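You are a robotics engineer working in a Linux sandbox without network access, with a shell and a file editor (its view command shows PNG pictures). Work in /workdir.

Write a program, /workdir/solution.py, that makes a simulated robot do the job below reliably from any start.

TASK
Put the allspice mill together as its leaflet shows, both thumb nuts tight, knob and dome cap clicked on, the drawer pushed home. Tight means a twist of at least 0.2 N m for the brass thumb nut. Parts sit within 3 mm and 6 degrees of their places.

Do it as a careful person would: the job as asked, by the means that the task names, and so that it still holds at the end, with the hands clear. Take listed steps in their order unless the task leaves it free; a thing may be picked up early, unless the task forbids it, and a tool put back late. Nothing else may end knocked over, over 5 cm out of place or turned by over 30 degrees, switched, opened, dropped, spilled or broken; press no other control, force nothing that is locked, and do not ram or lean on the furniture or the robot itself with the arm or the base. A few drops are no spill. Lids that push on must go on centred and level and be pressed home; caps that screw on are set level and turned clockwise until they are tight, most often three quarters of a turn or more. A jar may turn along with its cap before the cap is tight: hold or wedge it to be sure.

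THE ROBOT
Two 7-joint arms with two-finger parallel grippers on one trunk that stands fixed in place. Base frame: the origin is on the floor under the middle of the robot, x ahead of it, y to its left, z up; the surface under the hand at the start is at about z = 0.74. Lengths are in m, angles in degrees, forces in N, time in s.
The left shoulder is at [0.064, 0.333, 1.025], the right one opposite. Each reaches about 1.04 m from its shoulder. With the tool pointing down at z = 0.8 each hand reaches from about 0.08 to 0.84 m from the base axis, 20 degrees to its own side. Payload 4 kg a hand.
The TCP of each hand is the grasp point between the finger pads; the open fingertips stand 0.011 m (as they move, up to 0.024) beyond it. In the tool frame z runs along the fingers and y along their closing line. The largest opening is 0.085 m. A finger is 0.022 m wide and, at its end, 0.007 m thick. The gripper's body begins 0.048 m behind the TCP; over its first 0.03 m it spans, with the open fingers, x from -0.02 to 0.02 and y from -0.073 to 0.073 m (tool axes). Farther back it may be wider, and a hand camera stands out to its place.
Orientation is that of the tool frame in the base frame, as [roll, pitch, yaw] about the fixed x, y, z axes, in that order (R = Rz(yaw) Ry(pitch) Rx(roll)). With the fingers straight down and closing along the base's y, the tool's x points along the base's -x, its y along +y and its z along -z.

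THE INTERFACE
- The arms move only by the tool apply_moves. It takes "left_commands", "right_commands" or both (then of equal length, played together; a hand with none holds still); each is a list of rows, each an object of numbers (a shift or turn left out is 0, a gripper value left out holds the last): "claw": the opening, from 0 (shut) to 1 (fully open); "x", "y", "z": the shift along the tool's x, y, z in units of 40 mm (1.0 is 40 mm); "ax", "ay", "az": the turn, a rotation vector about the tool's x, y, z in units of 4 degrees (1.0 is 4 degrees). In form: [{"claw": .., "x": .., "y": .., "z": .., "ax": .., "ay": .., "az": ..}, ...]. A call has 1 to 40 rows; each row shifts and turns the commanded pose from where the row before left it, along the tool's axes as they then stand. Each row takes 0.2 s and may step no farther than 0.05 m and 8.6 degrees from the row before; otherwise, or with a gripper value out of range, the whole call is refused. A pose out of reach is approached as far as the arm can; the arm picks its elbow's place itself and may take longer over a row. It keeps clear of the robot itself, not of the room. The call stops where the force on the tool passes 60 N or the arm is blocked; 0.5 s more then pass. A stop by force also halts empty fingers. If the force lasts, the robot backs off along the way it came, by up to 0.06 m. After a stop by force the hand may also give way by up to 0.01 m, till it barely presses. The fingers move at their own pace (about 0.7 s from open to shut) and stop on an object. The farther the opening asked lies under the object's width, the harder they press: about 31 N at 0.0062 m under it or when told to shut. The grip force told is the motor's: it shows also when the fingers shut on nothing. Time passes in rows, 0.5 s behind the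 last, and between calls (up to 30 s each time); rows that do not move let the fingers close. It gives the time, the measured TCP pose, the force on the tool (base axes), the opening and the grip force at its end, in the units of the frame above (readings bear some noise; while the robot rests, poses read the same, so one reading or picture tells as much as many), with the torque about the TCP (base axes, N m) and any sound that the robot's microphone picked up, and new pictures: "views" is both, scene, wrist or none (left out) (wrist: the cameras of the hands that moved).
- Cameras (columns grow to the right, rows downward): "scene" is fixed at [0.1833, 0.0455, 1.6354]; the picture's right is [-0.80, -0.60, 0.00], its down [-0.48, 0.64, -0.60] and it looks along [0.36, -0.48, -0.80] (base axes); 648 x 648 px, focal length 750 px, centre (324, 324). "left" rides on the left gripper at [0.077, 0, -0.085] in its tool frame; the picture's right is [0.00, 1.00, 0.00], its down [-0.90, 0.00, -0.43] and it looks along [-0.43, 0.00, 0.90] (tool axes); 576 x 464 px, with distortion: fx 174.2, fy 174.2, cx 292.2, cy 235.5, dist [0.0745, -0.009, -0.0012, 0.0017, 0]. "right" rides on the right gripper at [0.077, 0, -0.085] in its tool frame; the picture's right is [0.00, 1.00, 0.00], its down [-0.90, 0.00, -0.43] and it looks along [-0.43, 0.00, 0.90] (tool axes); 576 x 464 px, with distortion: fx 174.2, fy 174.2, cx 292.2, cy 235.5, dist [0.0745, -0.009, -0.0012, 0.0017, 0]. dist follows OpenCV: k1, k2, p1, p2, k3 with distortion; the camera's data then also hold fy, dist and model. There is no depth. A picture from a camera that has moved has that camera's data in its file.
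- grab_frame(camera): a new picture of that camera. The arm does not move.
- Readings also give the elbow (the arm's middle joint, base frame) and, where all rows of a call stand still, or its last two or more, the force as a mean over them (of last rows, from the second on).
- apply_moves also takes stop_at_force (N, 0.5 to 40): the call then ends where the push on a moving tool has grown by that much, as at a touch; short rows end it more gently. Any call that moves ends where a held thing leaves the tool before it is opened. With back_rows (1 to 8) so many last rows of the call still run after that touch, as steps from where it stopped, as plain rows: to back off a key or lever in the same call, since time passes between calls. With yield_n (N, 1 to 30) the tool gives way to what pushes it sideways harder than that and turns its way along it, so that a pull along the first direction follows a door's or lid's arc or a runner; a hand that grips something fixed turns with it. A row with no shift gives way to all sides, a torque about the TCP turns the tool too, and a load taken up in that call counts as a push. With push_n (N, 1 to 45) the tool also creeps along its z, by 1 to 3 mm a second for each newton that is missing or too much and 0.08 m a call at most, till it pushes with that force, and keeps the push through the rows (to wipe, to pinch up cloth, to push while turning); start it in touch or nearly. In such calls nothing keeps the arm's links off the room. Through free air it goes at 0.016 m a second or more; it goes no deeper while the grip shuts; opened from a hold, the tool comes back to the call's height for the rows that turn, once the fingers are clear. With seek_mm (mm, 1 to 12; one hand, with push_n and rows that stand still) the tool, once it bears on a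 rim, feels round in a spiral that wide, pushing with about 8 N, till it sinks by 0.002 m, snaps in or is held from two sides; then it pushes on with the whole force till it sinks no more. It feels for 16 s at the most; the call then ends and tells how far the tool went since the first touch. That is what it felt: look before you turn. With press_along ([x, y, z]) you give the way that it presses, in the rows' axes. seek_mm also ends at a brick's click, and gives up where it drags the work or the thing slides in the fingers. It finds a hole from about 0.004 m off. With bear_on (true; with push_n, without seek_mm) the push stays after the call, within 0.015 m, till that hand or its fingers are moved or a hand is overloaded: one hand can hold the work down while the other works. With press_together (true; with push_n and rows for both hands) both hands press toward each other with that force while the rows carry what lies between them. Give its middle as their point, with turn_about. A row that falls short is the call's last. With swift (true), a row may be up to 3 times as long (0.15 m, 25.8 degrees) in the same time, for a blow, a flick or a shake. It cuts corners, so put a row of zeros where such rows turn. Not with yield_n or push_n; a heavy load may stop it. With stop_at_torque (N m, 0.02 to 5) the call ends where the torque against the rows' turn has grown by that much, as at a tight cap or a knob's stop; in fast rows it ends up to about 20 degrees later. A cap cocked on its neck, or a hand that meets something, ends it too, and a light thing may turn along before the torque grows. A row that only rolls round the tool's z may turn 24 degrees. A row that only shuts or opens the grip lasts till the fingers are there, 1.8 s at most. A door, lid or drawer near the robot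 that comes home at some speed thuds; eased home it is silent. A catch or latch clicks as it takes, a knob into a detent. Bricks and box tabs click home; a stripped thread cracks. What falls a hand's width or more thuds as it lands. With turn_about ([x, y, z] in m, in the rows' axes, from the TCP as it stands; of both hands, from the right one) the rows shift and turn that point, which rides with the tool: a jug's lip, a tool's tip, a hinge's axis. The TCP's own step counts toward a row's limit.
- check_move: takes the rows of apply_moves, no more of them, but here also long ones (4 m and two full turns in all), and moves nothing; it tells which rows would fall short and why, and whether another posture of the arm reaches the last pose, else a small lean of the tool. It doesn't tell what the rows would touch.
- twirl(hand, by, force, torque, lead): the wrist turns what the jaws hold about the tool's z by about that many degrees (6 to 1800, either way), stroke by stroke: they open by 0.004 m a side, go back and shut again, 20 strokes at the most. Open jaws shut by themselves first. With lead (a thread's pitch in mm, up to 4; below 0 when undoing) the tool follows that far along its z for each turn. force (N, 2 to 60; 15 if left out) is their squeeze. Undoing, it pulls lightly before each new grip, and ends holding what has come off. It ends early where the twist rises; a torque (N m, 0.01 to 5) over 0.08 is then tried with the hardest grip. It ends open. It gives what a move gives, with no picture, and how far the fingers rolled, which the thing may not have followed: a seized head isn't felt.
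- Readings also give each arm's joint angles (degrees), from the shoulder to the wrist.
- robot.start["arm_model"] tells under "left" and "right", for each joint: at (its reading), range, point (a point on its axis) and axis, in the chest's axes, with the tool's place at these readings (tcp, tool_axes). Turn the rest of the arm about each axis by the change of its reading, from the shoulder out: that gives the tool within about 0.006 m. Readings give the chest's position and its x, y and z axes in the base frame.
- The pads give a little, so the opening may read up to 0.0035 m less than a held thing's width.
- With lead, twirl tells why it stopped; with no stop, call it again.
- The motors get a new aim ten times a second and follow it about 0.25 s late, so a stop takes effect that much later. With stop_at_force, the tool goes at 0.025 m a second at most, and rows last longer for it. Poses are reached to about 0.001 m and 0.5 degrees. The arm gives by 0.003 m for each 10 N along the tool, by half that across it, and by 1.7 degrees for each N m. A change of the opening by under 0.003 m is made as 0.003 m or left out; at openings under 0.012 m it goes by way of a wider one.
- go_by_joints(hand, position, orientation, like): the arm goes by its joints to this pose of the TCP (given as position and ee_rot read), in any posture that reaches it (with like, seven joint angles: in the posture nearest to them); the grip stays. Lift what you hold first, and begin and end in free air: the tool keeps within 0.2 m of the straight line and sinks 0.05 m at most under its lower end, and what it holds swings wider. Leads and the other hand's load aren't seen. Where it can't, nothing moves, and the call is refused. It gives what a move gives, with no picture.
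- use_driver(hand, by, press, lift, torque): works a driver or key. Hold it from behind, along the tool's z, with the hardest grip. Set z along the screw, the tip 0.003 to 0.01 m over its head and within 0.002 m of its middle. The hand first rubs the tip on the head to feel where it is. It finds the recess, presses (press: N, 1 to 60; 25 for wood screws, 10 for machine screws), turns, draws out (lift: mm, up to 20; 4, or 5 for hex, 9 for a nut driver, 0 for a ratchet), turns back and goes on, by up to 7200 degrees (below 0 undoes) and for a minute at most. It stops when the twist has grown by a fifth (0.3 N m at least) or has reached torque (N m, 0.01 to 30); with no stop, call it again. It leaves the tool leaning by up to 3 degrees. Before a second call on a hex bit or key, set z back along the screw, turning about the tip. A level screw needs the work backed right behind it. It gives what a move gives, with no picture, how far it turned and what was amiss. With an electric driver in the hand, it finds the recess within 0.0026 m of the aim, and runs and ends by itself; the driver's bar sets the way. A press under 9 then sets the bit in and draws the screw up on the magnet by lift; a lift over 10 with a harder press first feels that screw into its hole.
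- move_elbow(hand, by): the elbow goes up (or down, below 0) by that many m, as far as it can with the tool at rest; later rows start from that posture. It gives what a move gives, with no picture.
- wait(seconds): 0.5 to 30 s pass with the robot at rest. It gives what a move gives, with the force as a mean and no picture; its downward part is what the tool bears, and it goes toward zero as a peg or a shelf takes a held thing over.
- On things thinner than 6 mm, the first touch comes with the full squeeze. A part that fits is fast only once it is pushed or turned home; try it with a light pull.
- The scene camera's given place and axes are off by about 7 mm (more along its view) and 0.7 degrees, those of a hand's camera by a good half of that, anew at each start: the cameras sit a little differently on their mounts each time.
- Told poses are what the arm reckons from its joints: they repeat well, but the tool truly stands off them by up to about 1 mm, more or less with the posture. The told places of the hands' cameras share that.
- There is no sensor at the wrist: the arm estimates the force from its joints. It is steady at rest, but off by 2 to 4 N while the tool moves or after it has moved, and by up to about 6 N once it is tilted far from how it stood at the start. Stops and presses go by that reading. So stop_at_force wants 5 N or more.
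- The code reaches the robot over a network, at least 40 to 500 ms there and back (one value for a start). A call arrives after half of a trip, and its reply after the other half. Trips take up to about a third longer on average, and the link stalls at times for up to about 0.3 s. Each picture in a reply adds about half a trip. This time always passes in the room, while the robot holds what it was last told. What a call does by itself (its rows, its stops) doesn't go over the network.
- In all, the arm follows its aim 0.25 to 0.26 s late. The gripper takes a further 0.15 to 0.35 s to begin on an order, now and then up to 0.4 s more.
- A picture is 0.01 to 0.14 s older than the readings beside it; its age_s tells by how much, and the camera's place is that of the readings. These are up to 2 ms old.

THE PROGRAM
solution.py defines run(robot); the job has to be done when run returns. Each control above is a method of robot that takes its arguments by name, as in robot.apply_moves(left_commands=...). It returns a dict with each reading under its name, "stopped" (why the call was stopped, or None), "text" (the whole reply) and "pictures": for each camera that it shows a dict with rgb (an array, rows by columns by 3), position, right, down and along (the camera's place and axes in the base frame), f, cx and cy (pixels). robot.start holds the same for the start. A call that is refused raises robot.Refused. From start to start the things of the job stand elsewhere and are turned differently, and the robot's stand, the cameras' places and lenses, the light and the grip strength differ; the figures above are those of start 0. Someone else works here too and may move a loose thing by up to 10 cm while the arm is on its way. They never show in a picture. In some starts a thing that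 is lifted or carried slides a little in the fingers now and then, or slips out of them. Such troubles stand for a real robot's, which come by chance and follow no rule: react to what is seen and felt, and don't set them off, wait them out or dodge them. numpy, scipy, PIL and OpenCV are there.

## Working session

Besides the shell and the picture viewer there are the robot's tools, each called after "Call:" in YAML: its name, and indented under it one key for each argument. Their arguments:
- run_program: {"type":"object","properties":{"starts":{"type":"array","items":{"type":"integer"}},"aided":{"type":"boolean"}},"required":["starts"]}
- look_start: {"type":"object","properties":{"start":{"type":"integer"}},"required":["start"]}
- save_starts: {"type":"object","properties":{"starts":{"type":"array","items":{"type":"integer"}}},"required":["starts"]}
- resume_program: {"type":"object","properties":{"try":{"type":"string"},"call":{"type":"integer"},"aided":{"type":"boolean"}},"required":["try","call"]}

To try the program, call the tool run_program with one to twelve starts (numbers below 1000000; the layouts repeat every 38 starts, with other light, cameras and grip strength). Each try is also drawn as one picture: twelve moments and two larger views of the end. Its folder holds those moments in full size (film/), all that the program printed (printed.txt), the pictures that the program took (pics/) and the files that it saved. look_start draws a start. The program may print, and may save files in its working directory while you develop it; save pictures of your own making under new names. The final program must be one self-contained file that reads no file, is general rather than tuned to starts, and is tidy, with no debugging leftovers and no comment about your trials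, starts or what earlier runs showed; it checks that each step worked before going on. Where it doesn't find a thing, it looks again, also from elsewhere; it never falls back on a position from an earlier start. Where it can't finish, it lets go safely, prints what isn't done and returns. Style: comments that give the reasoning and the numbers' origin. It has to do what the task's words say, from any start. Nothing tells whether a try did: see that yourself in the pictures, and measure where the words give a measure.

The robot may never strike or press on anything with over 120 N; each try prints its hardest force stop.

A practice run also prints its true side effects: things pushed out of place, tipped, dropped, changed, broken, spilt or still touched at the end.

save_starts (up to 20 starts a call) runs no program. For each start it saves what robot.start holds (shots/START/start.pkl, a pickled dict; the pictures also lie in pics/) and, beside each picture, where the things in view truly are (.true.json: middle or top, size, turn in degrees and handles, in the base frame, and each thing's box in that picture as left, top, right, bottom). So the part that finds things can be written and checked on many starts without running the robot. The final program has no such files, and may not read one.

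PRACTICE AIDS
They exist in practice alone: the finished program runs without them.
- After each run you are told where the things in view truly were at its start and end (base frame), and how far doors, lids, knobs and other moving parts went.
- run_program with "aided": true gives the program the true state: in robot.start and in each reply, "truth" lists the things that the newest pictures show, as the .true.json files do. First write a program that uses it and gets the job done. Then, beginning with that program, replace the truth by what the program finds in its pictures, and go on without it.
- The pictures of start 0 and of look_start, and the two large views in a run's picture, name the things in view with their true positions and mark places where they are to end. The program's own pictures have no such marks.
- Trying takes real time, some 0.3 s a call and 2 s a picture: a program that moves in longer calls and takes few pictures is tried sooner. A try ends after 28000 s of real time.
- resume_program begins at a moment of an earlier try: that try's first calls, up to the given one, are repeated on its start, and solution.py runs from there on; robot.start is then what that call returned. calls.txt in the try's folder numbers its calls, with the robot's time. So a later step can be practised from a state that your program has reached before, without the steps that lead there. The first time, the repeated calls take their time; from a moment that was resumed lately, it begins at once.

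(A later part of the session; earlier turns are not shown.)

```bash
cd /workdir; cat src/f_hand.py src/b_parts.py; cat tmp/dbg.py
```

```text
# ---------------------------------------------------------------------------
# The arm
# ---------------------------------------------------------------------------

FINGERS_DOWN = pose(turn=(0, 180, 0))


def tool_pose(place, yaw, tilt=0.0):
    """Fingers down. At yaw 0 the camera is on the robot's side; a tilt above 0 lowers the camera."""
    return pose(place) @ flat(yaw=yaw) @ pose(turn=(0, -tilt, 0)) @ FINGERS_DOWN


def tool_angles(T):
    """Yaw and tilt of a tool pose."""
    return np.degrees(np.arctan2(-T[0, 1], T[1, 1])), np.degrees(np.arctan2(-T[2, 0], -T[2, 2]))


def between(A, B, step=45.0, turn_step=8.0):
    """Poses along the straight way from A to B; the default steps are just under a row's limits."""
    shift, turn = B[:3, 3] - A[:3, 3], turn_of(inv(A) @ B)
    n = max(int(np.ceil(max(norm(shift) / step, norm(turn) / turn_step))), 1)
    return [moved(A, shift * k / n) @ pose(turn=turn * k / n) for k in range(1, n + 1)]


def read_pose(reply, side):
    T = pose(np.asarray(reply[side + '_position']) * 1000)
    T[:3, :3] = Rotation.from_euler('xyz', reply[side + '_ee_rot'], degrees=True).as_matrix()
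    return T


def rows_through(start, poses):
    steps = [inv(A) @ B for A, B in zip([start, *poses], poses)]
    return [dict(zip(('x', 'y', 'z', 'ax', 'ay', 'az'), np.r_[s[:3, 3] / 40, turn_of(s) / 4].round(5).tolist())) for s in steps]


class Trouble(Exception):
    """A step didn't work, but may when it is tried again."""


class Astray(Trouble):
    """Things aren't where they were thought to be, so the bench has to be surveyed anew."""


class Hand:
    """The right hand."""

    def __init__(self, robot):
        self.robot = robot
        self.mount, self.biases, self.heard = TOLD_MOUNT, [], ''
        joints = robot.start['arm_model']['right']
        shoulder, elbow, wrist = np.array(joints['point'])[1::2] * 1000
        self.shoulder = np.array(robot.start['chest position']) * 1000 + shoulder @ np.array(robot.start['chest axes'])
        self.length = norm(np.array(joints['tcp']) * 1000 - wrist)
        self.upper_arm, self.forearm = norm(elbow - shoulder), norm(wrist - elbow)
        self.reach = self.upper_arm + self.forearm - 15  # a little short of a straight elbow
        self.note(robot.start)
        self.aim = self.T

    def note(self, reply):
        self.reply = reply
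        self.T = read_pose(reply, 'right')
        yaw, self.tilt = tool_angles(self.T)
        self.joints = reply['right_joint angles']
        wound = self.middle_yaw(self.T) + self.joints[6]
        self.yaw = wound + wrap(yaw - wound)  # counted along with the last joint, so beyond a full turn
        self.width, self.force = reply['right_width'] * 1000, np.array(reply['right_ft_force'])
        text = reply.get('text', '')
        self.stopped = reply.get('stopped') or ('out of reach' if 'out of reach' in text else None)
        self.heard += ''.join(row for row in text.splitlines() if row.startswith('heard'))

    def send(self, rows, width=None, look=False, **options):
        """Run the rows; tells whether the arm got to the end of them."""
        if width is not None:
            rows[0]['claw'] = float(np.clip(width / OPEN, 0, 1))
        for i in range(0, len(rows), 40):
            if look and i + 40 >= len(rows):
                options['views'] = 'wrist'
            try:
                self.note(self.robot.apply_moves(right_commands=rows[i:i + 40], **options))
            except self.robot.Refused as refusal:
                raise Trouble(f'a move was refused ({refusal})') from refusal
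            if self.stopped or 'push_n' in options:
                self.aim = self.T
            if self.stopped:
                return False
        return True

    def follow(self, poses, width=None, **options):
        """Go through the poses, counted from the measured pose so that errors don't add up.

        Friction leaves the arm up to 1 mm behind its aim. Making up for all of that would overshoot, so half is left."""
        start = moved(self.T, np.clip((self.aim - self.T)[:3, 3], -1, 1) / 2)
        self.aim = poses[-1]
        return self.send(rows_through(start, poses), width, **options)

    def go(self, T, step=45.0, **options):
        return self.follow(between(self.T, T, step), **options)

    def stay(self, rows, **options):
        """Rows that stand still, for the pushing and feeling that the arm does by itself."""
        return self.send([dict(z=0.0) for _ in range(rows)], **options)

    def grip(self, width):
        return self.stay(1, width=width)

    def roll(self, yaw, **options):
        """Turn the upright tool about its own axis to this yaw; such rows may turn by 24 degrees."""
        count = int(abs(yaw - self.yaw) / 23) + 1
        return self.send([dict(az=float(self.yaw - yaw) / count / 4) for _ in range(count)], **options)

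    @property
    def flipped(self):
        """Whether the shoulder or the wrist has passed its straight position, after which other joints soon end."""
        return self.joints[1] < -10 or self.joints[5] < 0 and abs(self.joints[4]) > 90 and abs(self.tilt) < 30

    def unwind(self, height):
        """Go by the joints to the usual posture, with the elbow up. The hand swings wide, so it first rises."""
        for _ in range(3):
            if self.through([moved(self.T, (height - self.T[2, 3]) * UP)]):
                break
            self.roll(self.yaw - np.clip(self.joints[6], -45, 45))
        for x, turn in itertools.product((480, 600), (0, 90, -90)):  # the arm doesn't find a way to each of these
            place = (np.array([x, self.shoulder[1], height]) / 1000).tolist()
            with contextlib.suppress(self.robot.Refused):
                self.note(self.robot.go_by_joints(hand='right', position=place, orientation=[180, 0, turn],
                                                  like=[0, 17, 0, 85, 0, 78, turn]))
                break
        self.aim = self.T

    def view(self):
        """The picture from where the hand stands."""
        pictures = self.reply.get('pictures') or {}
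        picture = pictures['right'] if 'right' in pictures else self.robot.grab_frame(camera='right')['pictures']['right']
        view = View(picture, self.width, self.mount)
        # The camera's told place is the steadier reading, but lies a constant way off the arm's own.
        self.biases.append(self.T[:3, 3] - view.tool[:3, 3])
        view.tool = moved(view.tool, np.median(self.biases, axis=0))
        return view

    def middle_yaw(self, T):
        """The yaw at which the last joint is in the middle of its range, with the hand at T."""
        return 180 + np.degrees(np.arctan2(*(T[:3, 3] - self.shoulder)[1::-1]))

    def yaw_at(self, T):
        """The yaw of T, counted so that it lies within the last joint's range."""
        return self.middle_yaw(T) + wrap(tool_angles(T)[0] - self.middle_yaw(T))

    def strain(self, T, rise=0.0):
        """A cost for how near the joints come to their ends at T and on the way up from it; under 1 is comfortable."""
        spare = min(self.spare(T), self.spare(moved(T, rise * UP)))
        twist = abs(self.yaw_at(T) - self.middle_yaw(T))  # the joint ends at 175
        bend = self.wrist_bend(T)  # this one at 117
        return (max(1 - spare / 25, 0) ** 2 + max(-spare, 0) * 5
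                + max((twist - 120) / 38, 0) ** 4 + max((bend - 95) / 15, 0) ** 4)

    def wrist(self, T):
        """The wrist's place from the shoulder, with the tool at T."""
        return T[:3, 3] - self.length * T[:3, 2] - self.shoulder

    def wrist_bend(self, T):
        """The angle between the forearm and the tool, with the elbow up."""
        x, y, z = self.wrist(T)
        far = norm((x, y, z))
        dip = np.arccos(np.clip((far ** 2 + self.forearm ** 2 - self.upper_arm ** 2) / (2 * far * self.forearm), -1, 1))
        slope, bearing = np.arcsin(z / far) - dip, np.arctan2(y, x)
        forearm = np.array([np.cos(slope) * np.cos(bearing), np.cos(slope) * np.sin(bearing), np.sin(slope)])
        return np.degrees(np.arccos(np.clip(forearm @ T[:3, 2], -1, 1)))

    def spare(self, T):
        """How much farther the arm could stretch at this pose, or fold, whichever is less."""
        far = norm(self.wrist(T))
        return min(self.reach - far, far - 270)  # the elbow's stop keeps the wrist about 245 mm from the shoulder

    def within_reach(self, T):
        """T, drawn level toward the shoulder or away from it as far as the arm needs."""
        wrist = self.wrist(T)
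        level = norm(wrist[:2])
        wanted = np.clip(level, *np.sqrt(np.maximum(np.array([270, self.reach]) ** 2 - wrist[2] ** 2, 0)))
        return moved(T, (*wrist[:2] * (wanted / level - 1), 0))

    def way_to(self, goal, pace):
        """Poses from here to the goal, which turn the way that keeps the last joint in its range."""
        start = np.r_[self.T[:3, 3], self.yaw, self.tilt]
        change = np.r_[goal[:3, 3], self.yaw_at(goal), tool_angles(goal)[1]] - start
        count = int(max(norm(change[:2]) / pace, norm(change[3:]) / 7.5)) + 1
        return [tool_pose(x[:3], *x[3:]) for x in np.linspace(start, start + change, count + 1)]

    def through(self, corners, pace=45.0, **options):
        """Go straight from corner to corner. A corner that is given twice makes a pause, so that it isn't cut."""
        corners = [self.T, *map(self.within_reach, corners)]
        return self.follow([T for A, B in zip(corners, corners[1:]) for T in between(A, B, pace + 3, 8.4)], **options)


# ---------------------------------------------------------------------------
# The mill's parts, as measured in the hand camera's pictures. z = 0 is a part's foot.
# ---------------------------------------------------------------------------

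def around(half):
    return -half, half


POST = 52  # the two posts stand this far from the middle, along the box's x; the drawer side is its -y
PIN = 72  # from the crank's square hole to the pin for the knob, along the crank's x

SHAPES = dict(
    box=Shape(Block(around(69.5), around(69.5), (0, 10)),
              Block(around(59.5), around(57.7), (10, 53.7)),
              Block(around(65.9), around(62.9), (53.7, 67.5)),
              cylinder(24.2, 67.5, 74.4),
              *[cylinder(5.7, 67.5, 113.9, x) for x in around(POST)],
              *[cylinder(2.8, 113.9, 132.2, x) for x in around(POST)],
              holes=[cylinder(21, 67.5, 76), Block(around(30), around(3.2), (67.5, 76)),
                     *[cylinder(2.8, 56, 67.5, 0, y) for y in (-10.2, 0, 10.2)],
                     Block(around(26.9), (-57.7, 30), (10, 53))]),
    burr=Shape(cylinder(19.7, 0, 20), Block(around(24), around(3), (0, 6.2)), holes=[Lathe((14, 0), (16.6, 20))]),
    spindle=Shape(cylinder(2.5, 0, 11), Lathe((12.4, 11), (5.6, 33)), cylinder(3.9, 33, 92),
                  Block(around(2.9), around(2.9), (92, 106)), cylinder(2.55, 106, 118)),
    hopper=Shape(cylinder(28.1, 0, 46.1), holes=[cylinder(26, 0, 46.1)]),
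    bridge=Shape(Block(around(65.9), around(12), (0, 7.7)),
                 holes=[cylinder(6.5, 0, 7.7), *[cylinder(3.5, 0, 7.7, x) for x in around(POST)]]),
    nut=Shape(cylinder(6.4, 0, 4), cylinder(12.9, 4, 13.8), holes=[cylinder(3.2, 0, 13.8)]),
    bush=Shape(cylinder(5.8, 0, 7.6), cylinder(9.3, 7.6, 19.4), holes=[cylinder(4.35, 0, 19.4)]),
    ring=Shape(cylinder(16.9, 0.5, 13.6), holes=[cylinder(4.4, 0, 13.6)]),
    crank=Shape(Block(around(9.75), around(9.75), (0, 13.6)), Block((9.75, 73.5), around(7.5), (0, 4.5)),
                cylinder(7.5, 0, 4.5, 73.5), cylinder(2.45, 4.5, 19, PIN),
                holes=[Block(around(3.25), around(3.25), (0, 13.6))]),
    cap=Shape(Lathe((8.6, 0), (8.7, 12), (6.7, 16.7), (0.5, 17.8))),
    knob=Shape(Lathe((8.4, 0), (11.3, 5.7), (12, 11.7), (12.4, 17.7), (11.9, 22.7), (10.4, 26.2), (0.5, 27.8))),
    drawer=Shape(Block(around(25.8), (-27, 54), (0, 39)), Block(around(28.7), (-33.5, -27), (0, 39.5)),
                 Lathe((4.7, 0), (8.1, 7), (9, 11), (8.9, 15), (5.1, 18), (0.5, 18.8), at=pose((0, -33.5, 22), (90, 0, 0))),
                 holes=[Block(around(23), (-27, 51.2), (3.6, 39))]),
)
ROUND = 'burr', 'spindle', 'hopper', 'nut', 'bush', 'ring', 'cap', 'knob'
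# The stand, in the frame of the bridge as it is laid out on its ribs. The spindle stands in the smaller hole.
STAND = Shape(Block(around(78), (-23, 77), (-23, -7)), *[Block((x - 3, x + 3), around(18), (-7, 0)) for x in around(34)],
              holes=[cylinder(3, -19, -7, 35, 55), cylinder(6.5, -19, -7, -35, 55)])


# ---- debugging aids, not part of the final program
import pickle, traceback, time as _time
np.set_printoptions(precision=2, suppress=True, linewidth=200)
_N={'walnut mill box':'box','ring burr':'burr','burr spindle':'spindle','copper hopper':'hopper','iron bridge':'bridge','brass bush':'bush','red grind ring':'ring','steel crank':'crank','catch drawer':'drawer','brass thumb nut':'nut','black dome cap':'cap','walnut crank knob':'knob'}
_LOG=open('log.txt','w'); _SHOTS=[]; _J=[None]; _TRUTH={}; _LIMIT=[1300]
class TimeUp(Exception): pass
def P(*a):
    h=_J[0].hand
    print(f"{h.reply['clock']:.0f}", *a, file=_LOG, flush=True)
def V6(T): return np.r_[T[:3,3],turn_of(T)]
class Spy:
    def __init__(s,r): s.r=r; s.start=r.start; s.Refused=r.Refused; s.n=0
    def __getattr__(s,k):
        f=getattr(s.r,k)
        def g(**kw):
            rep=f(**kw); s.n+=1
            nuts=[t for t in rep.get('truth') or [] if t['name']=='brass thumb nut']
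            _TRUTH.update({t['name']:t for t in rep.get('truth') or [] if t['name']!='brass thumb nut'})
            if len(nuts)==2: _TRUTH['nut0'],_TRUTH['nut1']=nuts
            if len(nuts)==1: _TRUTH[min(('nut0','nut1'),key=lambda q:norm(np.subtract(_TRUTH[q]['centre'],nuts[0]['centre'])) if q in _TRUTH else 0.02)]=nuts[0]
            if (rep.get('clock') or 0)>_LIMIT[0]: raise TimeUp()
            o={a:b for a,b in kw.items() if 'commands' not in a and a!='press_along'}
            rows=kw.get('right_commands') or []
            t=rep.get('text','')
            extra=' | '.join(l for l in t.split('\n') if not l.startswith(('left_','right_','clock','chest','truth')) and l.strip() and 'pics/' not in l and 'joints allow' not in l)[:400].replace('the force on the tool changed by as much as was asked; the commanded pose now lies on the rows\' line, as far along as the tool got','FORCE').replace(' (right hand)','')
            print(f"    #{s.n} {rep.get('clock')} {k} n={len(rows)} {'claw=%.0f'%(rows[0]['claw']*85) if rows and 'claw' in rows[0] else ''} {o} ->", np.array(rep.get('right_position',[0]))*1000, rep.get('right_ee_rot'), 'F',rep.get('right_mean force',rep.get('right_ft_force')),'T',rep.get('right_wrist_torque'),'w',rep.get('right_width'),rep.get('right_grasp_force'),'J',np.round(rep.get('right_joint angles',[0])).astype(int),extra, file=_LOG, flush=True)
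            if k=='twirl': print(rep['clock'],'twirl',rep.get('fingers rolled'),rep.get('strokes'),rep.get('stopped'),rep['right_position'][2],file=_LOG)
< truncated lines 268-289 >
...iew] if isinstance(view,list) else pack(view),parts=[(p.name,p.T,p in j.placed,p is j.held) for p in j.parts],hold=j.hold,truth=list(_TRUTH.values()),table=j.table,stand=j.stand,**more)
    pickle.dump(d,open('views.pkl','ab'))
def wrapm(cls,name):
    def deco(f):
        orig=getattr(cls,name); setattr(cls,name,lambda s,*a,**k:f(orig,s,*a,**k))
    return deco
def true_of(j,part):
    c=[t for t in _TRUTH.values() if _N.get(t['name'])==part.name]
    if not c: return ''
    t=min(c,key=lambda t:norm(np.array(t['centre'][:2])*1000-part.T[:2,3]))
    return f"truth {np.array(t['centre'])*1000} foot {t['foot_top_z'][0]*1000:.0f} yaw {t['yaw']} tilt {t['tilt']}"
def in_box(j,part):
    return [(apply(inv(j.box.T),np.array(t['centre'])*1000).round().tolist(),t['tilt']) for t in _TRUTH.values() if _N.get(t['name'])==part.name]
def true_hold(j):
    part=j.held; c=[t for t in j.hand.reply.get('truth') or [] if _N.get(t['name'])==part.name]
    if not c: return ''
    T=j.hand.T@j.first_hold; mid=apply(T,(35.5*(part.name=='crank'),0,dict(spindle=58.8,crank=9.4,drawer=20).get(part.name,part.shape.height/2)))
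    t=min(c,key=lambda t:norm(np.array(t['centre'])*1000-mid)); d=(np.array(t['centre'])*1000-mid)@j.hand.T[:3,:3]
    return f"TRUE {d.round(1)} tilt {t['tilt']} (thought {lean_of(T):.0f})"+(' SLID' if norm(d)>2.2 or abs(t['tilt']-lean_of(T))>2 else '')
@wrapm(Bench,'survey')
def _(o,j):
    o(j); P('mount',V6(inv(TOLD_MOUNT)@j.hand.mount),'table %.1f'%j.table,'bias',np.median(j.hand.biases,axis=0),'cpu %.0f'%_time.process_time())
    P(len(j.parts),' '.join(f'{p.name} {p.T[0,3]:.0f},{p.T[1,3]:.0f},{yaw_of(p.T):.0f};' for p in j.parts))
    if j.surveys==1: dump(j,'bench.pkl'); pickle.dump([pack(v) for v in j.first_views],open('first.pkl','wb'))
def dump(j,fn): pickle.dump(dict(parts=[(p.name,p.T) for p in j.parts],clutter=j.clutter,table=j.table,mount=j.hand.mount,start={k:v for k,v in j.hand.robot.start.items() if k!='pictures'}),open(fn,'wb'))
def state(j):
    d={k:v for k,v in j.__dict__.items() if k not in('hand','first_views')}; ps=lambda p:p and {k:v for k,v in vars(p).items() if k not in('shape','grip','rims')}
    d.update(laid_out=[ps(p) for p in j.laid_out],box=ps(j.box),placed=[ps(p) for p in j.placed],loose=[ps(p) for p in j.loose],held=None,n=j.hand.robot.n,mount=j.hand.mount,biases=j.hand.biases[-9:])
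    pickle.dump(d,open(f'state{j.hand.robot.n}.pkl','wb')); P('STATE at call',j.hand.robot.n,'placed',len(j.placed))
@wrapm(Job,'do_step')
def _(o,j,*a):
    state(j); return o(j,*a)
@wrapm(Bench,'spot')
def _(o,j,part,view):
    keep('spot',j,view,name=part.name); T=part.T; r=o(j,part,view)
    m=recognise([view],part.name,part.T,1)[0]
    P('spot',part.name,r,'merit %.2f'%m,'moved',(part.T-T)[:2,3],'%.1f'%yaw_of(inv(T)@part.T),'tool yaw %.0f tilt %.0f'%(j.hand.yaw,j.hand.tilt),'' if r else true_of(j,part))
    shot(f'spot {part.name} {m:.2f}',view,[(part.shape,part.T,(),False)]); return r
@wrapm(Handling,'fit_hold')
def _(o,j,views):
    view=views[-1]; keep('hold',j,view,name=j.held.name,first=j.first_hold); k,s,g=o(j,views); pads=flat(z=fingertip(j.hand.width)-5)
    f=lambda H:V6(inv(pads)@H@inv(j.first_hold)@pads)[[0,2,4]].round(1)
    P('hold',j.held.name,len(views),'kept',f(k),'slid',f(s),'gain %.2f'%g,'w %.1f'%j.hand.width,'yaw %.0f tilt %.0f'%(j.hand.yaw,j.hand.tilt),true_hold(j))
    hid=[(Shape(*gripper_blocks(j.held.width)),view.tool)]
    shot(f'hold {j.held.name} {g:.2f}',view,[(j.held.shape,view.tool@H,hid,True) for H in ((k,s) if g>0.03 else (k,))]); return k,s,g
@wrapm(Job,'measure_box')
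def _(o,j,view,*a,**k):
    B=j.box.T; m=fit_upright(j.outlines(j.box,[view]),B,5,2)[1]; o(j,view,*a,**k); P('box q %.2f'%m,(j.box.T-B)[:2,3],'%.2f'%yaw_of(inv(B)@j.box.T)); return m
@wrapm(Job,'measure_part')
def _(o,j,part,views):
    keep('check',j,list(views),name=part.name); m=o(j,part,views); P('part',part.name,len(views),'q %.2f'%m,V6(inv(j.box.T)@part.T).round(1),true_of(j,part),'box yaw %.1f'%yaw_of(j.box.T))
    view=views[-1]; hid=[(p.shape,p.T) for p in (j.box,*j.placed) if p is not part]+([(j.held.shape,view.tool@j.hold)] if j.held else [])
    shot(f'part {part.name} {m:.2f}',view,[(part.shape,part.T,hid,False)]); return m
@wrapm(Handling,'sink')
def _(o,j,seat,*a,**k):
    n=j.hand.robot.n; r=o(j,seat,*a,**k); P('sink',j.held.name,r,'calls',j.hand.robot.n-n,'off (box frame)',((j.hand.T@j.hold-seat)[:3,3]@j.box.T[:3,:3]).round(1),'F',j.hand.force); return r
def lie(part,T): return f"mid {apply(T,part.shape.middle).round(1)} lean {lean_of(T):.0f} axis {np.degrees(np.arctan2(T[1,2],T[0,2])):.0f} yaw {yaw_of(T):.0f}"
_VIEWS=[]
@wrapm(Bench,'look_round')
def _(o,j,*a):
    _VIEWS[:]=o(j,*a); return list(_VIEWS)
@wrapm(Bench,'sweep')
def _(o,j,*a):
    v=o(j,*a)
    if j.surveys: keep('sweep',j,list(v),lost=[p.name for p in j.loose if p.lost])
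    return v
_locate=locate
def locate(views,name,place,floors,reach,known=(),leaning=False):
    t=_time.process_time(); m,T=_locate(views,name,place,floors,reach,known,leaning); _LAST[:]=m,T
    P('  locate',name,len(views),'leaning' if leaning else '',reach,np.round(place),np.round(floors),'merit %.2f'%m,lie(Part(name,T),T),'cpu %.1f'%(_time.process_time()-t)); return m,T
_LAST=[]
@wrapm(Bench,'examine')
def _(o,j,part,T):
    r=o(j,part,T); keep('examine',j,list(_VIEWS),name=part.name,guess=T,found=list(_LAST),own=[p is part for p in j.parts]); P('examine',part.name,r,'rest',part.rest,true_of(j,Part(part.name,_LAST[1])))
    for v in _VIEWS[::2]: shot(f'exam {part.name} {_LAST[0]:.2f}',v,[(part.shape,_LAST[1],(),False)])
    return r
@wrapm(Bench,'search')
def _(o,j,part,goal):
    try: o(j,part,goal)
    finally: P('searched',part.name,not part.lost,true_of(j,part),'in box frame',in_box(j,part))
@wrapm(Job,'dropped_in')
def _(o,j,part,step):
    lost=part.lost; r=o(j,part,step)
    if lost: P('dropped_in',part.name,r,'lost',part.lost,in_box(j,part))
    return r
@wrapm(Handling,'choose_grip')
def _(o,j,part,*a):
    G,w=o(j,part,*a); P('grip',part.name,G[:3,3].round(),np.round(tool_angles(G)),w,'room',part.room); return G,w
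@wrapm(Handling,'plan_turn')
def _(o,j,part,*a,**k):
    t=_time.process_time(); r=o(j,part,*a,**k)
    P('plan',part.name,k,'cost %.1f'%r[0],*([] if r[1] is None else ['pick',r[2][:3,3].round(),np.round(tool_angles(r[2])),'put',r[3][:3,3].round(),np.round(tool_angles(r[3]))]),'cpu %.1f'%(_time.process_time()-t)); return r
@wrapm(Job,'square_spindle')
def _(o,j,*a):
    P('square before',true_of(j,j.fitted('spindle')),'box yaw %.1f'%yaw_of(j.box.T))
    try: o(j,*a)
    finally: j.hand.robot.grab_frame(camera='right'); P('square after',true_of(j,j.fitted('spindle')))
@wrapm(Job,'screw_down')
def _(o,j,*a):
    j.hand.robot.grab_frame(camera='right'); P('nut before',true_of(j,j.placed[-1]))
    try: o(j,*a)
    finally: P('nut after',true_of(j,j.placed[-1]),'turned %.0f'%j.placed[-1].turned)
@wrapm(Job,'box_way')
def _(o,j,hd):
    t=_time.process_time(); w,c=o(j,hd); P('box way',hd,w and ((w[-1]-j.box.T)[:2,3],yaw_of(inv(j.box.T)@w[-1])),[p.name for p in c],'cpu %.1f'%(_time.process_time()-t)); return w,c
_ti=Trouble.__init__
def _t(s,m): P('TROUBLE',m); _ti(s,m)
Trouble.__init__=_t
def resumed(robot,folder,n):
    """A Job in the state that an earlier try had at call n."""
    b=pickle.load(open(f'/workdir/runs/{folder}/bench.pkl','rb')); spy=Spy(robot); spy.start={**b['start'],**robot.start}; spy.n=n
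    j=_J[0]=Job(spy); d=pickle.load(open(f'/workdir/runs/{folder}/state{n}.pkl','rb'))
    def mk(t): p=Part(t['name'],t['T']); vars(p).update(t); return p
    j.hand.mount,j.hand.biases=d.pop('mount'),d.pop('biases'); d.pop('mill_rims'); d.pop('n'); j.__dict__.update(d)
    j.box=mk(j.box); j.laid_out=[mk(t) for t in j.laid_out]; j.placed=[mk(t) for t in j.placed]; j.loose=[mk(t) for t in j.loose]; pickle.dump(b,open('bench.pkl','wb'))
    first=pickle.load(open(f'/workdir/runs/{folder}/first.pkl','rb')); pickle.dump(first,open('first.pkl','wb')); j.first_views=[unpack(v) for v in first]
    return j
def guarded(f):
    try: f()
    except Exception: traceback.print_exc(file=_LOG); print(traceback.format_exc()[-200:])
def full(j):
    j.prepare(); j.assemble(); P('DONE'); print('DONE',j.hand.reply['clock']); j.withdraw()
def drop(j,part,step,rng):
    """Carry the part toward its seat and open the fingers somewhere on the way."""
    send=Hand.send
    def dropping(h,rows,width=None,**k):
        Hand.send=send; T=h.T; ok=[]
        for i,r in enumerate(rows):
            T=T@pose([r[a]*40 for a in 'xyz'],[r['a'+a]*4 for a in 'xyz'])
            if i and apart(T,j.box.T)>135: ok.append(i)
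        i=int(rng.choice(ok)) if ok else 1
        rows=rows[:i+3]; rows[max(i-2,0)]['claw']=min((part.width+14)/85,1); send(h,rows); P('DROP',part.name,'from',(h.T@j.hold)[:3,3]); h.grip(0); return False
    Hand.send=dropping
    try: j.aim(step)
    except Trouble: pass
def drops(j,names,rng):
    j.prepare()
    for name in names:
        number=[s.name for s in STEPS].index(name); step=STEPS[number]; t0=j.hand.reply['clock']
        try:
            if name=='spindle' and not j.placed: j.attempt(j.do_step,0)
            part=next(p for p in j.loose if p.name==name); points=j.obstacles(part)
            def get(): j.take(part,j.seats(step),lambda tool:j.seat_cost(step,tool,points))
            def tries(f):
                for k in range(4):
                    try:
                        if j.held: j.put_back()
                        return f()
                    except Trouble as e:
                        if k==3 or isinstance(e,Astray): raise
            tries(get); drop(j,part,step,rng)
            if name=='spindle': tries(lambda:j.place(step))
            else: tries(get); j.put_back()
            P('RECOVERED',name,'%.0f s'%(j.hand.reply['clock']-t0)); print('ok',name,end='; ')
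        except Trouble as e: P('FAILED',name,e); print('FAILED',name,end='; '); j.held=None; j.hand.grip(OPEN)
        except TimeUp: raise
        except Exception: traceback.print_exc(file=_LOG); print('BUG',name,end='; '); j.held=None; j.hand.grip(OPEN)
def start_of(robot):
    import os,re,glob
    m=re.search(r'start(\d+)',os.getcwd())
    if m: return int(m[1])
    for f in glob.glob('/workdir/shots/*/key.txt'):
        if open(f).read()==str(robot.start['right_position']): return int(f.split('/')[-2])
DROPS={7:'spindle nut crank cap drawer',2:'spindle nut crank cap drawer',3:'burr bush ring knob nut',4:'spindle hopper bridge knob bush',5:'crank drawer nut burr cap',6:'ring bridge hopper crank spindle'}
def truth_of(j,part):
    c=[t for t in _TRUTH.values() if _N.get(t['name'])==part.name]
    return min(c,key=lambda t:norm(np.array(t['centre'][:2])*1000-apply(part.T,part.shape.middle)[:2]))
def recentre(j,part,T):
    part.T=T; t=truth_of(j,part); part.T=moved(T,np.array(t['centre'])*1000-apply(T,part.shape.middle)); return t
def flips(j,rng):
    """Data: turn upright parts onto their sides and heads."""
    j.prepare(); parts=[p for p in j.loose if p.name!='bridge']; rng.shuffle(parts)
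    for part in parts:
        try:
            mid=part.shape.middle; F=pose(mid)@pose(turn=(0,180,0))@pose(-mid)
            if part.name in ('spindle','crank','drawer','hopper','ring'):
                place=j.open_places(part)[0]; j.take(part,[flat(*place,j.table)],j.hand.strain)
                tool=tool_pose((*place,j.table+rng.uniform(90,150)+40*(part.name=='spindle')),j.hand.middle_yaw(pose((*place,0)))+rng.uniform(-90,90),rng.choice([-55,-45,35]))
                j.travel(tool,look=False); part.T=j.hand.T@j.hold; j.held=None; j.hand.grip(OPEN); j.hand.stay(12)
                part.lost=True; j.look_from(tool_pose((*place,j.table+250),j.hand.yaw)); t=recentre(j,part,flat(*place,j.table))
                part.lost=not j.examine(part,moved(part.T,(*rng.uniform(-8,8,2),0)))
                continue
            recentre(j,part,part.T)
            for stroke in range(2):
                part.T=part.T@F; cost,*plan=j.plan_turn(part,*j.open_floor(part))
                if cost>8: part.T=part.T@F; break
                goal=j.grip_fallen(part,*plan); j.travel(moved(goal,25*UP),look=False); j.lower(moved(goal,-3*UP))
                T=part.T=j.hand.T@j.hold@F; j.let_go(part.width); t=recentre(j,part,T); T=part.T
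                j.examine(part,moved(T,(*rng.uniform(-8,8,2),0))); P('EXPECT',part.name,lie(part,T),'GOT',lie(part,part.T),'true tilt',t['tilt'])
                if abs(t['tilt']-lean_of(T))>30: break
                if norm(part.T[:3,2]-T[:3,2])>0.5: recentre(j,part,T)
                if part.name in ('cap','knob'): break
        except Trouble as e:
            P('FAILED',part.name,e); j.held=None; j.hand.grip(OPEN)
    j.withdraw()
def slips(j,rng,plan):
    """The full job; the parts in the plan leave the fingers 0.8 to 4.5 s after they are lifted."""
    grasp,send,armed=Handling.grasp,Hand.send,[]
    def grasping(s,part,G,width):
        grasp(s,part,G,width); armed.clear()
        if part.name in plan and s.placed_count==len(s.placed): plan.remove(part.name); armed[:]=[rng.uniform(0.8,4.5)+rng.choice([0,0,1.5])]
    def sending(h,rows,width=None,**k):
        if not(armed and j.held): return send(h,rows,width,**k)
        if armed[0]>0.2*len(rows)+0.4:
            t=h.reply['clock']; r=send(h,rows,width,**k); armed[0]-=h.reply['clock']-t; return r
        i=min(max(int(armed[0]/0.2),0),len(rows)-1); armed.clear(); part=j.held
        rows=rows[:i+3]; rows[max(i-2,0)]['claw']=min((part.width+14)/85,1); send(h,rows)
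        P('DROP',part.name,'row',i,'from (box frame)',(inv(j.box.T)@h.T@j.hold)[:3,3].round()); h.stay(5); h.grip(0); return False
    place=Job.place
    def placing(s,step): s.placed_count=len(s.placed); return place(s,step)
    j.placed_count=-1; Handling.grasp,Hand.send,Job.place=grasping,sending,placing
    P('PLAN',plan); full(j)
RES={115:('029_start21',41),114:('029_start27',42),197:('029_start25',61),177:('029_start33',63),1083:('029_start37',362),350:('029_start23',124),393:('029_start20',142),102:('029_start24',33)}
def run(robot):
    c=robot.start['clock']
    if c>5:
        k=min(RES,key=lambda k:abs(k-c)); j=resumed(robot,*RES[k]); _LIMIT[0]=c+600; P('resumed',RES[k],c)
        def go():
            for number in range(len(j.placed),min(len(j.placed)+MORE,12)): j.attempt(j.do_step,number); print('step ok',STEPS[number].name,j.hand.reply['clock'])
        guarded(go); P('end cpu %.0f'%_time.process_time()); return
    j=_J[0]=Job(Spy(robot)); s=globals()['s0']=start_of(robot); P('start',s)
    rng=np.random.default_rng(int(abs(robot.start['right_position'][0])*1e4+abs(robot.start['right_position'][1])*1e7)+SEED)
    plan=[str(n) for n in rng.permutation([s.name for s in STEPS])[:COUNT]]
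    guarded(lambda:slips(j,rng,plan) if MODE=='slips' else full(j))
    P('end cpu %.0f'%_time.process_time()); _LOG.close()
MORE=1; MODE='slips'; SEED=1; COUNT=4; _LIMIT[0]=2000
```

```bash
cd /workdir; for s in 5 16; do echo == $s; n=$(grep -n 'DROP cap' runs/037_start$s/log.txt | head -1 | cut -d: -f1); sed -n "$((n-6)),$((n+22))p" runs/037_start$s/log.txt | cut -c1-330; done
```

```text
== 5
    #317 797.6 apply_moves n=15  {'views': 'wrist'} -> [ 695.1 -344.5  968.9] [-179.8, 0.1, -105.6] F [1.09, 1.06, 0.34] T [-0.13, 0.14, -0.08] w 0.0175 39.6 J [ 16  55  55  45 -43  94 -86] 
798 hold cap 1 kept [ 0.2 -0.  -0. ] slid [ 1.3 -1.5 -1.6] gain 0.00 w 17.5 yaw 74 tilt 0 TRUE [-0.1  0.  -0.6] tilt 0 (thought 0)
798 box q 0.75 [-0.04 -0.87] 0.11
798 part crank 1 q 0.77 [ -0.3   0.2 150.2   0.3   4.6   2.1] truth [ 696. -383.  896.] foot 882 yaw -89.0 tilt 7 box yaw -90.6
798 part crank 1 q 0.78 [ -0.3   0.2 150.4   0.5   4.6   2.2] truth [ 696. -383.  896.] foot 882 yaw -89.0 tilt 7 box yaw -90.6
    #318 799.2 apply_moves n=1 claw=32 {} -> [ 695.7 -346.1  955.4] [179.9, 0.4, -105.9] F [1.2, 0.6, -0.6] T [-0.03, 0.23, -0.06] w 0.0315 0.1 J [ 16  56  55  47 -43  92 -85] 
799 DROP cap row 0 from (box frame) [  0.   0. 187.]
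    #319 800.8 apply_moves n=5  {} -> [ 695.7 -346.1  955.5] [179.9, 0.4, -105.9] F [1.13, 0.61, -0.58] T [-0.03, 0.23, -0.05] w 0.0315 0.1 J [ 16  56  55  47 -43  92 -85] 
    #320 802.2 apply_moves n=1 claw=0 {} -> [ 695.7 -346.1  955.5] [179.9, 0.4, -105.9] F [1.15, 0.62, -0.58] T [-0.03, 0.24, -0.06] w 0.0 34.8 J [ 16  56  55  47 -43  92 -85] 
    #321 803.6 apply_moves n=4  {'stop_at_force': 6} -> [ 695.6 -345.4  946.8] [179.9, 0.4, -105.9] F [0.7, 1.5, 2.7] T [-0.07, 0.25, 0.04] w 0.0 32.8 J [ 16  56  55  48 -43  91 -85] 
804 TROUBLE the cap slipped out of the fingers
804 STATE at call 321 placed 10
    #322 805.7 apply_moves n=5 claw=85 {'views': 'wrist'} -> [ 691.3 -366.9  996.1] [-179.7, 0.0, -101.0] F [0.17, 1.27, 0.72] T [-0.09, 0.18, -0.06] w 0.0848 0.1 J [ 13  54  54  42 -41  97 -81] heard: snap
805.7 ['heard: snap']
    #323 810.0 apply_moves n=18 claw=85 {'views': 'wrist'} -> [ 715.5 -347.2  995.5] [179.9, 0.2, -1.1] F [0.8, -0.5, -0.85] T [0.11, 0.16, -0.01] w 0.0848 0.0 J [  7  56  40  29 -33 100  10] 
    #324 814.3 apply_moves n=18 claw=85 {'views': 'wrist'} -> [ 691.6 -327.6  997.1] [179.8, -0.2, 98.9] F [0.36, 0.57, 0.24] T [0.05, 0.21, -0.14] w 0.0848 0.0 J [  8  49  25  41 -19  92 107] 
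814 part cap 3 q 0.69 [  0.2   0.1 164.3   0.    0.    0. ] truth [ 696. -347.  914.] foot 905 yaw -171.0 tilt 1 box yaw -90.6
814 dropped_in cap True lost False [([0.0, 1.0, 174.0], 1)]
    #325 816.5 apply_moves n=7 claw=55 {'views': 'wrist'} -> [ 693.6 -418.6  967.7] [-179.8, 0.0, 89.4] F [0.9, 0.1, 0.1] T [0.06, 0.17, 0.04] w 0.0548 0.1 J [  1  52  28  42 -22  90 107] 
816 box q 0.88 [0.24 0.2 ] -0.12
816 part crank 1 q 0.74 [  1.   -0.3 150.6  -0.1  -0.1   2.7] truth [ 697. -383.  896.] foot 882 yaw -89.0 tilt 7 box yaw -90.7
    #326 819.5 apply_moves n=11  {'stop_at_force': 6} -> [ 695.1 -418.1  928. ] [-179.8, 0.0, 89.4] F [0.6, 0.1, 0.3] T [0.03, 0.28, 0.1] w 0.0548 0.1 J [  2  53  27  48 -21  84 108] 
    #327 821.1 apply_moves n=1 claw=23 {} -> [ 694.2 -418.9  927.8] [-179.8, 0.0, 89.4] F [1.1, 0.47, 0.03] T [-0.02, 0.42, 0.0] w 0.0253 16.0 J [  2  53  27  48 -21  83 108] 
    #328 822.3 apply_moves n=1 claw=48 {} -> [ 694.2 -418.9  927.9] [-179.8, 0.0, 89.4] F [1.12, 0.57, -0.05] T [-0.03, 0.43, 0.02] w 0.048 0.0 J [  2  53  27  48 -21  83 108] 
    #329 823.3 apply_moves n=2  {'views': 'wrist'} -> [ 694.3 -419.3  968. ] [-179.8, 0.1, 89.4] F [-0.1, 0.8, -0.2] T [0.02, 0.06, 0.03] w 0.048 0.0 J [  0  52  27  42 -21  90 106] 
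    #330 824.7 apply_moves n=1 claw=55 {'views': 'wrist'} -> [ 694.3 -418.6  966.9] [179.8, 0.0, 89.0] F [0.1, 0.9, 0.8] T [-0.06, 0.13, -0.01] w 0.0553 0.1 J [  1  52  27  43 -21  89 106] 
825 box q 0.86 [-0.06  0.28] 0.06
825 part crank 1 q 0.68 [  1.3   0.  150.9  -0.   -0.2   1.2] truth [ 696. -383.  896.] foot 882 yaw -90.0 tilt 7 box yaw -90.7
825 STATE at call 330 placed 11
== 16
    #350 1085.7 apply_moves n=19  {'views': 'wrist'} -> [ 623.3 -363.6  968.1] [179.8, 0.0, -129.0] F [-0.46, -0.06, -0.35] T [0.11, -0.05, -0.04] w 0.0179 31.0 J [ -14   40  -21   65   14   77 -135] 
1086 hold cap 1 kept [-0.  -0.1 -0. ] slid [ 1.6 -2.4 -2.4] gain 0.01 w 17.9 yaw 51 tilt -0 TRUE [ 0.4 -0.1 -1.5] tilt 0 (thought 0)
1086 box q 0.75 [-0.4  -0.41] -0.08
1086 part crank 1 q 0.62 [  1.6   0.8 150.3  -0.3   4.4  -0.4] truth [ 627. -400.  896.] foot 881 yaw -84.0 tilt 7 box yaw -84.1
1086 part crank 1 q 0.61 [  1.6   0.8 150.4  -0.2   4.3  -0.3] truth [ 627. -400.  896.] foot 881 yaw -84.0 tilt 7 box yaw -84.1
    #351 1087.8 apply_moves n=1 claw=32 {} -> [ 624.  -365.1  955.2] [-179.7, 0.1, -129.0] F [-0.5, 0.0, 0.7] T [0.01, 0.08, 0.06] w 0.0319 0.1 J [ -14   40  -21   67   14   74 -135] 
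1088 DROP cap row 0 from (box frame) [  2.   1. 187.]
    #352 1089.7 apply_moves n=5  {} -> [ 624.  -365.2  955.2] [-179.7, 0.1, -129.0] F [-0.45, -0.01, 0.67] T [0.0, 0.09, 0.06] w 0.0319 0.0 J [ -14   40  -21   67   14   74 -135] 
    #353 1091.4 apply_moves n=1 claw=0 {} -> [ 623.6 -365.6  954.4] [-179.6, -0.2, -129.1] F [-0.35, -0.4, 1.02] T [-0.05, 0.07, 0.07] w 0.0 26.9 J [ -14   40  -21   67   14   74 -135] 
    #354 1093.1 apply_moves n=3  {'stop_at_force': 6} -> [ 624.4 -365.9  947.1] [179.8, 0.2, -129.6] F [0.1, -0.2, 1.4] T [0.1, 0.14, 0.04] w 0.0 26.3 J [ -14   41  -21   68   14   74 -135] 
1093 TROUBLE the cap slipped out of the fingers
1093 STATE at call 354 placed 10
    #355 1095.6 apply_moves n=8 claw=85 {'views': 'wrist'} -> [ 618.9 -385.6  996.7] [-179.9, 0.0, -102.8] F [-0.85, -0.06, -0.07] T [0.17, -0.16, 0.04] w 0.0851 0.1 J [ -19   40  -27   63   17   81 -108] heard: snap
1095.6 ['heard: snap']
    #356 1100.3 apply_moves n=18 claw=85 {'views': 'wrist'} -> [ 643.9 -366.7  996. ] [179.7, 0.0, -3.2] F [-0.3, -0.12, 0.45] T [-0.03, -0.08, 0.2] w 0.0851 0.0 J [-22  48 -49  55  34  89 -19] 
    #357 1105.0 apply_moves n=18 claw=85 {'views': 'wrist'} -> [ 621.5 -345.7  996.3] [-179.8, -0.2, 96.9] F [0.66, -0.22, -0.69] T [-0.03, 0.09, 0.04] w 0.0851 0.1 J [-28  52 -68  62  47  92  70] 
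1105 part cap 3 q 0.63 [  1.9   0.4 165.2   0.    0.   -0. ] truth [ 624. -366.  914.] foot 905 yaw 146.0 tilt 1 box yaw -84.1
1105 dropped_in cap True lost False [([2.0, 1.0, 174.0], 1)]
    #358 1107.6 apply_moves n=7 claw=55 {'views': 'wrist'} -> [ 629.9 -435.3  967.4] [-179.9, 0.0, 96.0] F [0.3, -0.3, -0.8] T [0.07, 0.15, -0.03] w 0.0552 0.1 J [-36  56 -68  61  50  91  78] 
1108 box q 0.88 [0.78 0.43] 0.10
1108 part crank 1 q 0.68 [  2.3  -0.7 150.5  -0.1  -0.1   0.4] truth [ 627. -400.  896.] foot 881 yaw -84.0 tilt 7 box yaw -84.0
1108 STATE at call 358 placed 11
1108 grip drawer [-0. -6. 41.] [-90. -20.] 51.6 room 13.0
    #359 1112.7 apply_moves n=18 claw=65 {'views': 'wrist'} -> [ 554.9 -184.9  835.5] [-179.9, -20.2, 5.0] F [0.34, 0.32, -1.64] T [-0.05, 0.04, 0.01] w 0.0652 0.0 J [  6  34 -19 111  45  22 -54] 
1113 spot drawer True merit 0.66 moved [-0.4   0.15] 0.1 tool yaw 185 tilt -20 
    #360 1116.0 apply_moves n=11  {'stop_at_force': 6} -> [ 553.5 -185.   795.4] [-179.9, -20.2, 5.1] F [-0.7, 0.2, -0.2] T [-0.09, -0.02, 0.14] w 0.0652 0.1 J [ 12  38 -10 113  49  15 -60] 
    #361 1117.9 apply_moves n=5  {'stop_at_force': 6} -> [ 553.5 -185.8  780.6] [179.6, -20.0, 5.7] F [-0.4, 0.0, 0.9] T [-0.1, 0.08, 0.07] w 0.0652 0.1 J [ 14  40  -7 113  51  12 -62] 
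    #362 1119.9 apply_moves n=1 claw=42 {} -> [ 553.8 -185.9  781.2] [179.7, -19.5, 5.7] F [-0.16, 0.27, 0.5] T [-0.14, 0.04, 0.09] w 0.0521 29.3 J [ 13  40  -9 112  50  14 -60] 
    #363 1125.0 apply_moves n=21  {} -> [ 492.  -376.8  816.6] [-179.6, -19.8, 5.5] F [1.1, 0.1, -0.7] T [0.02, 0.33, 0.11] w 0.0661 0.0 J [-25  31 -20 126  39   7 -22] 
```

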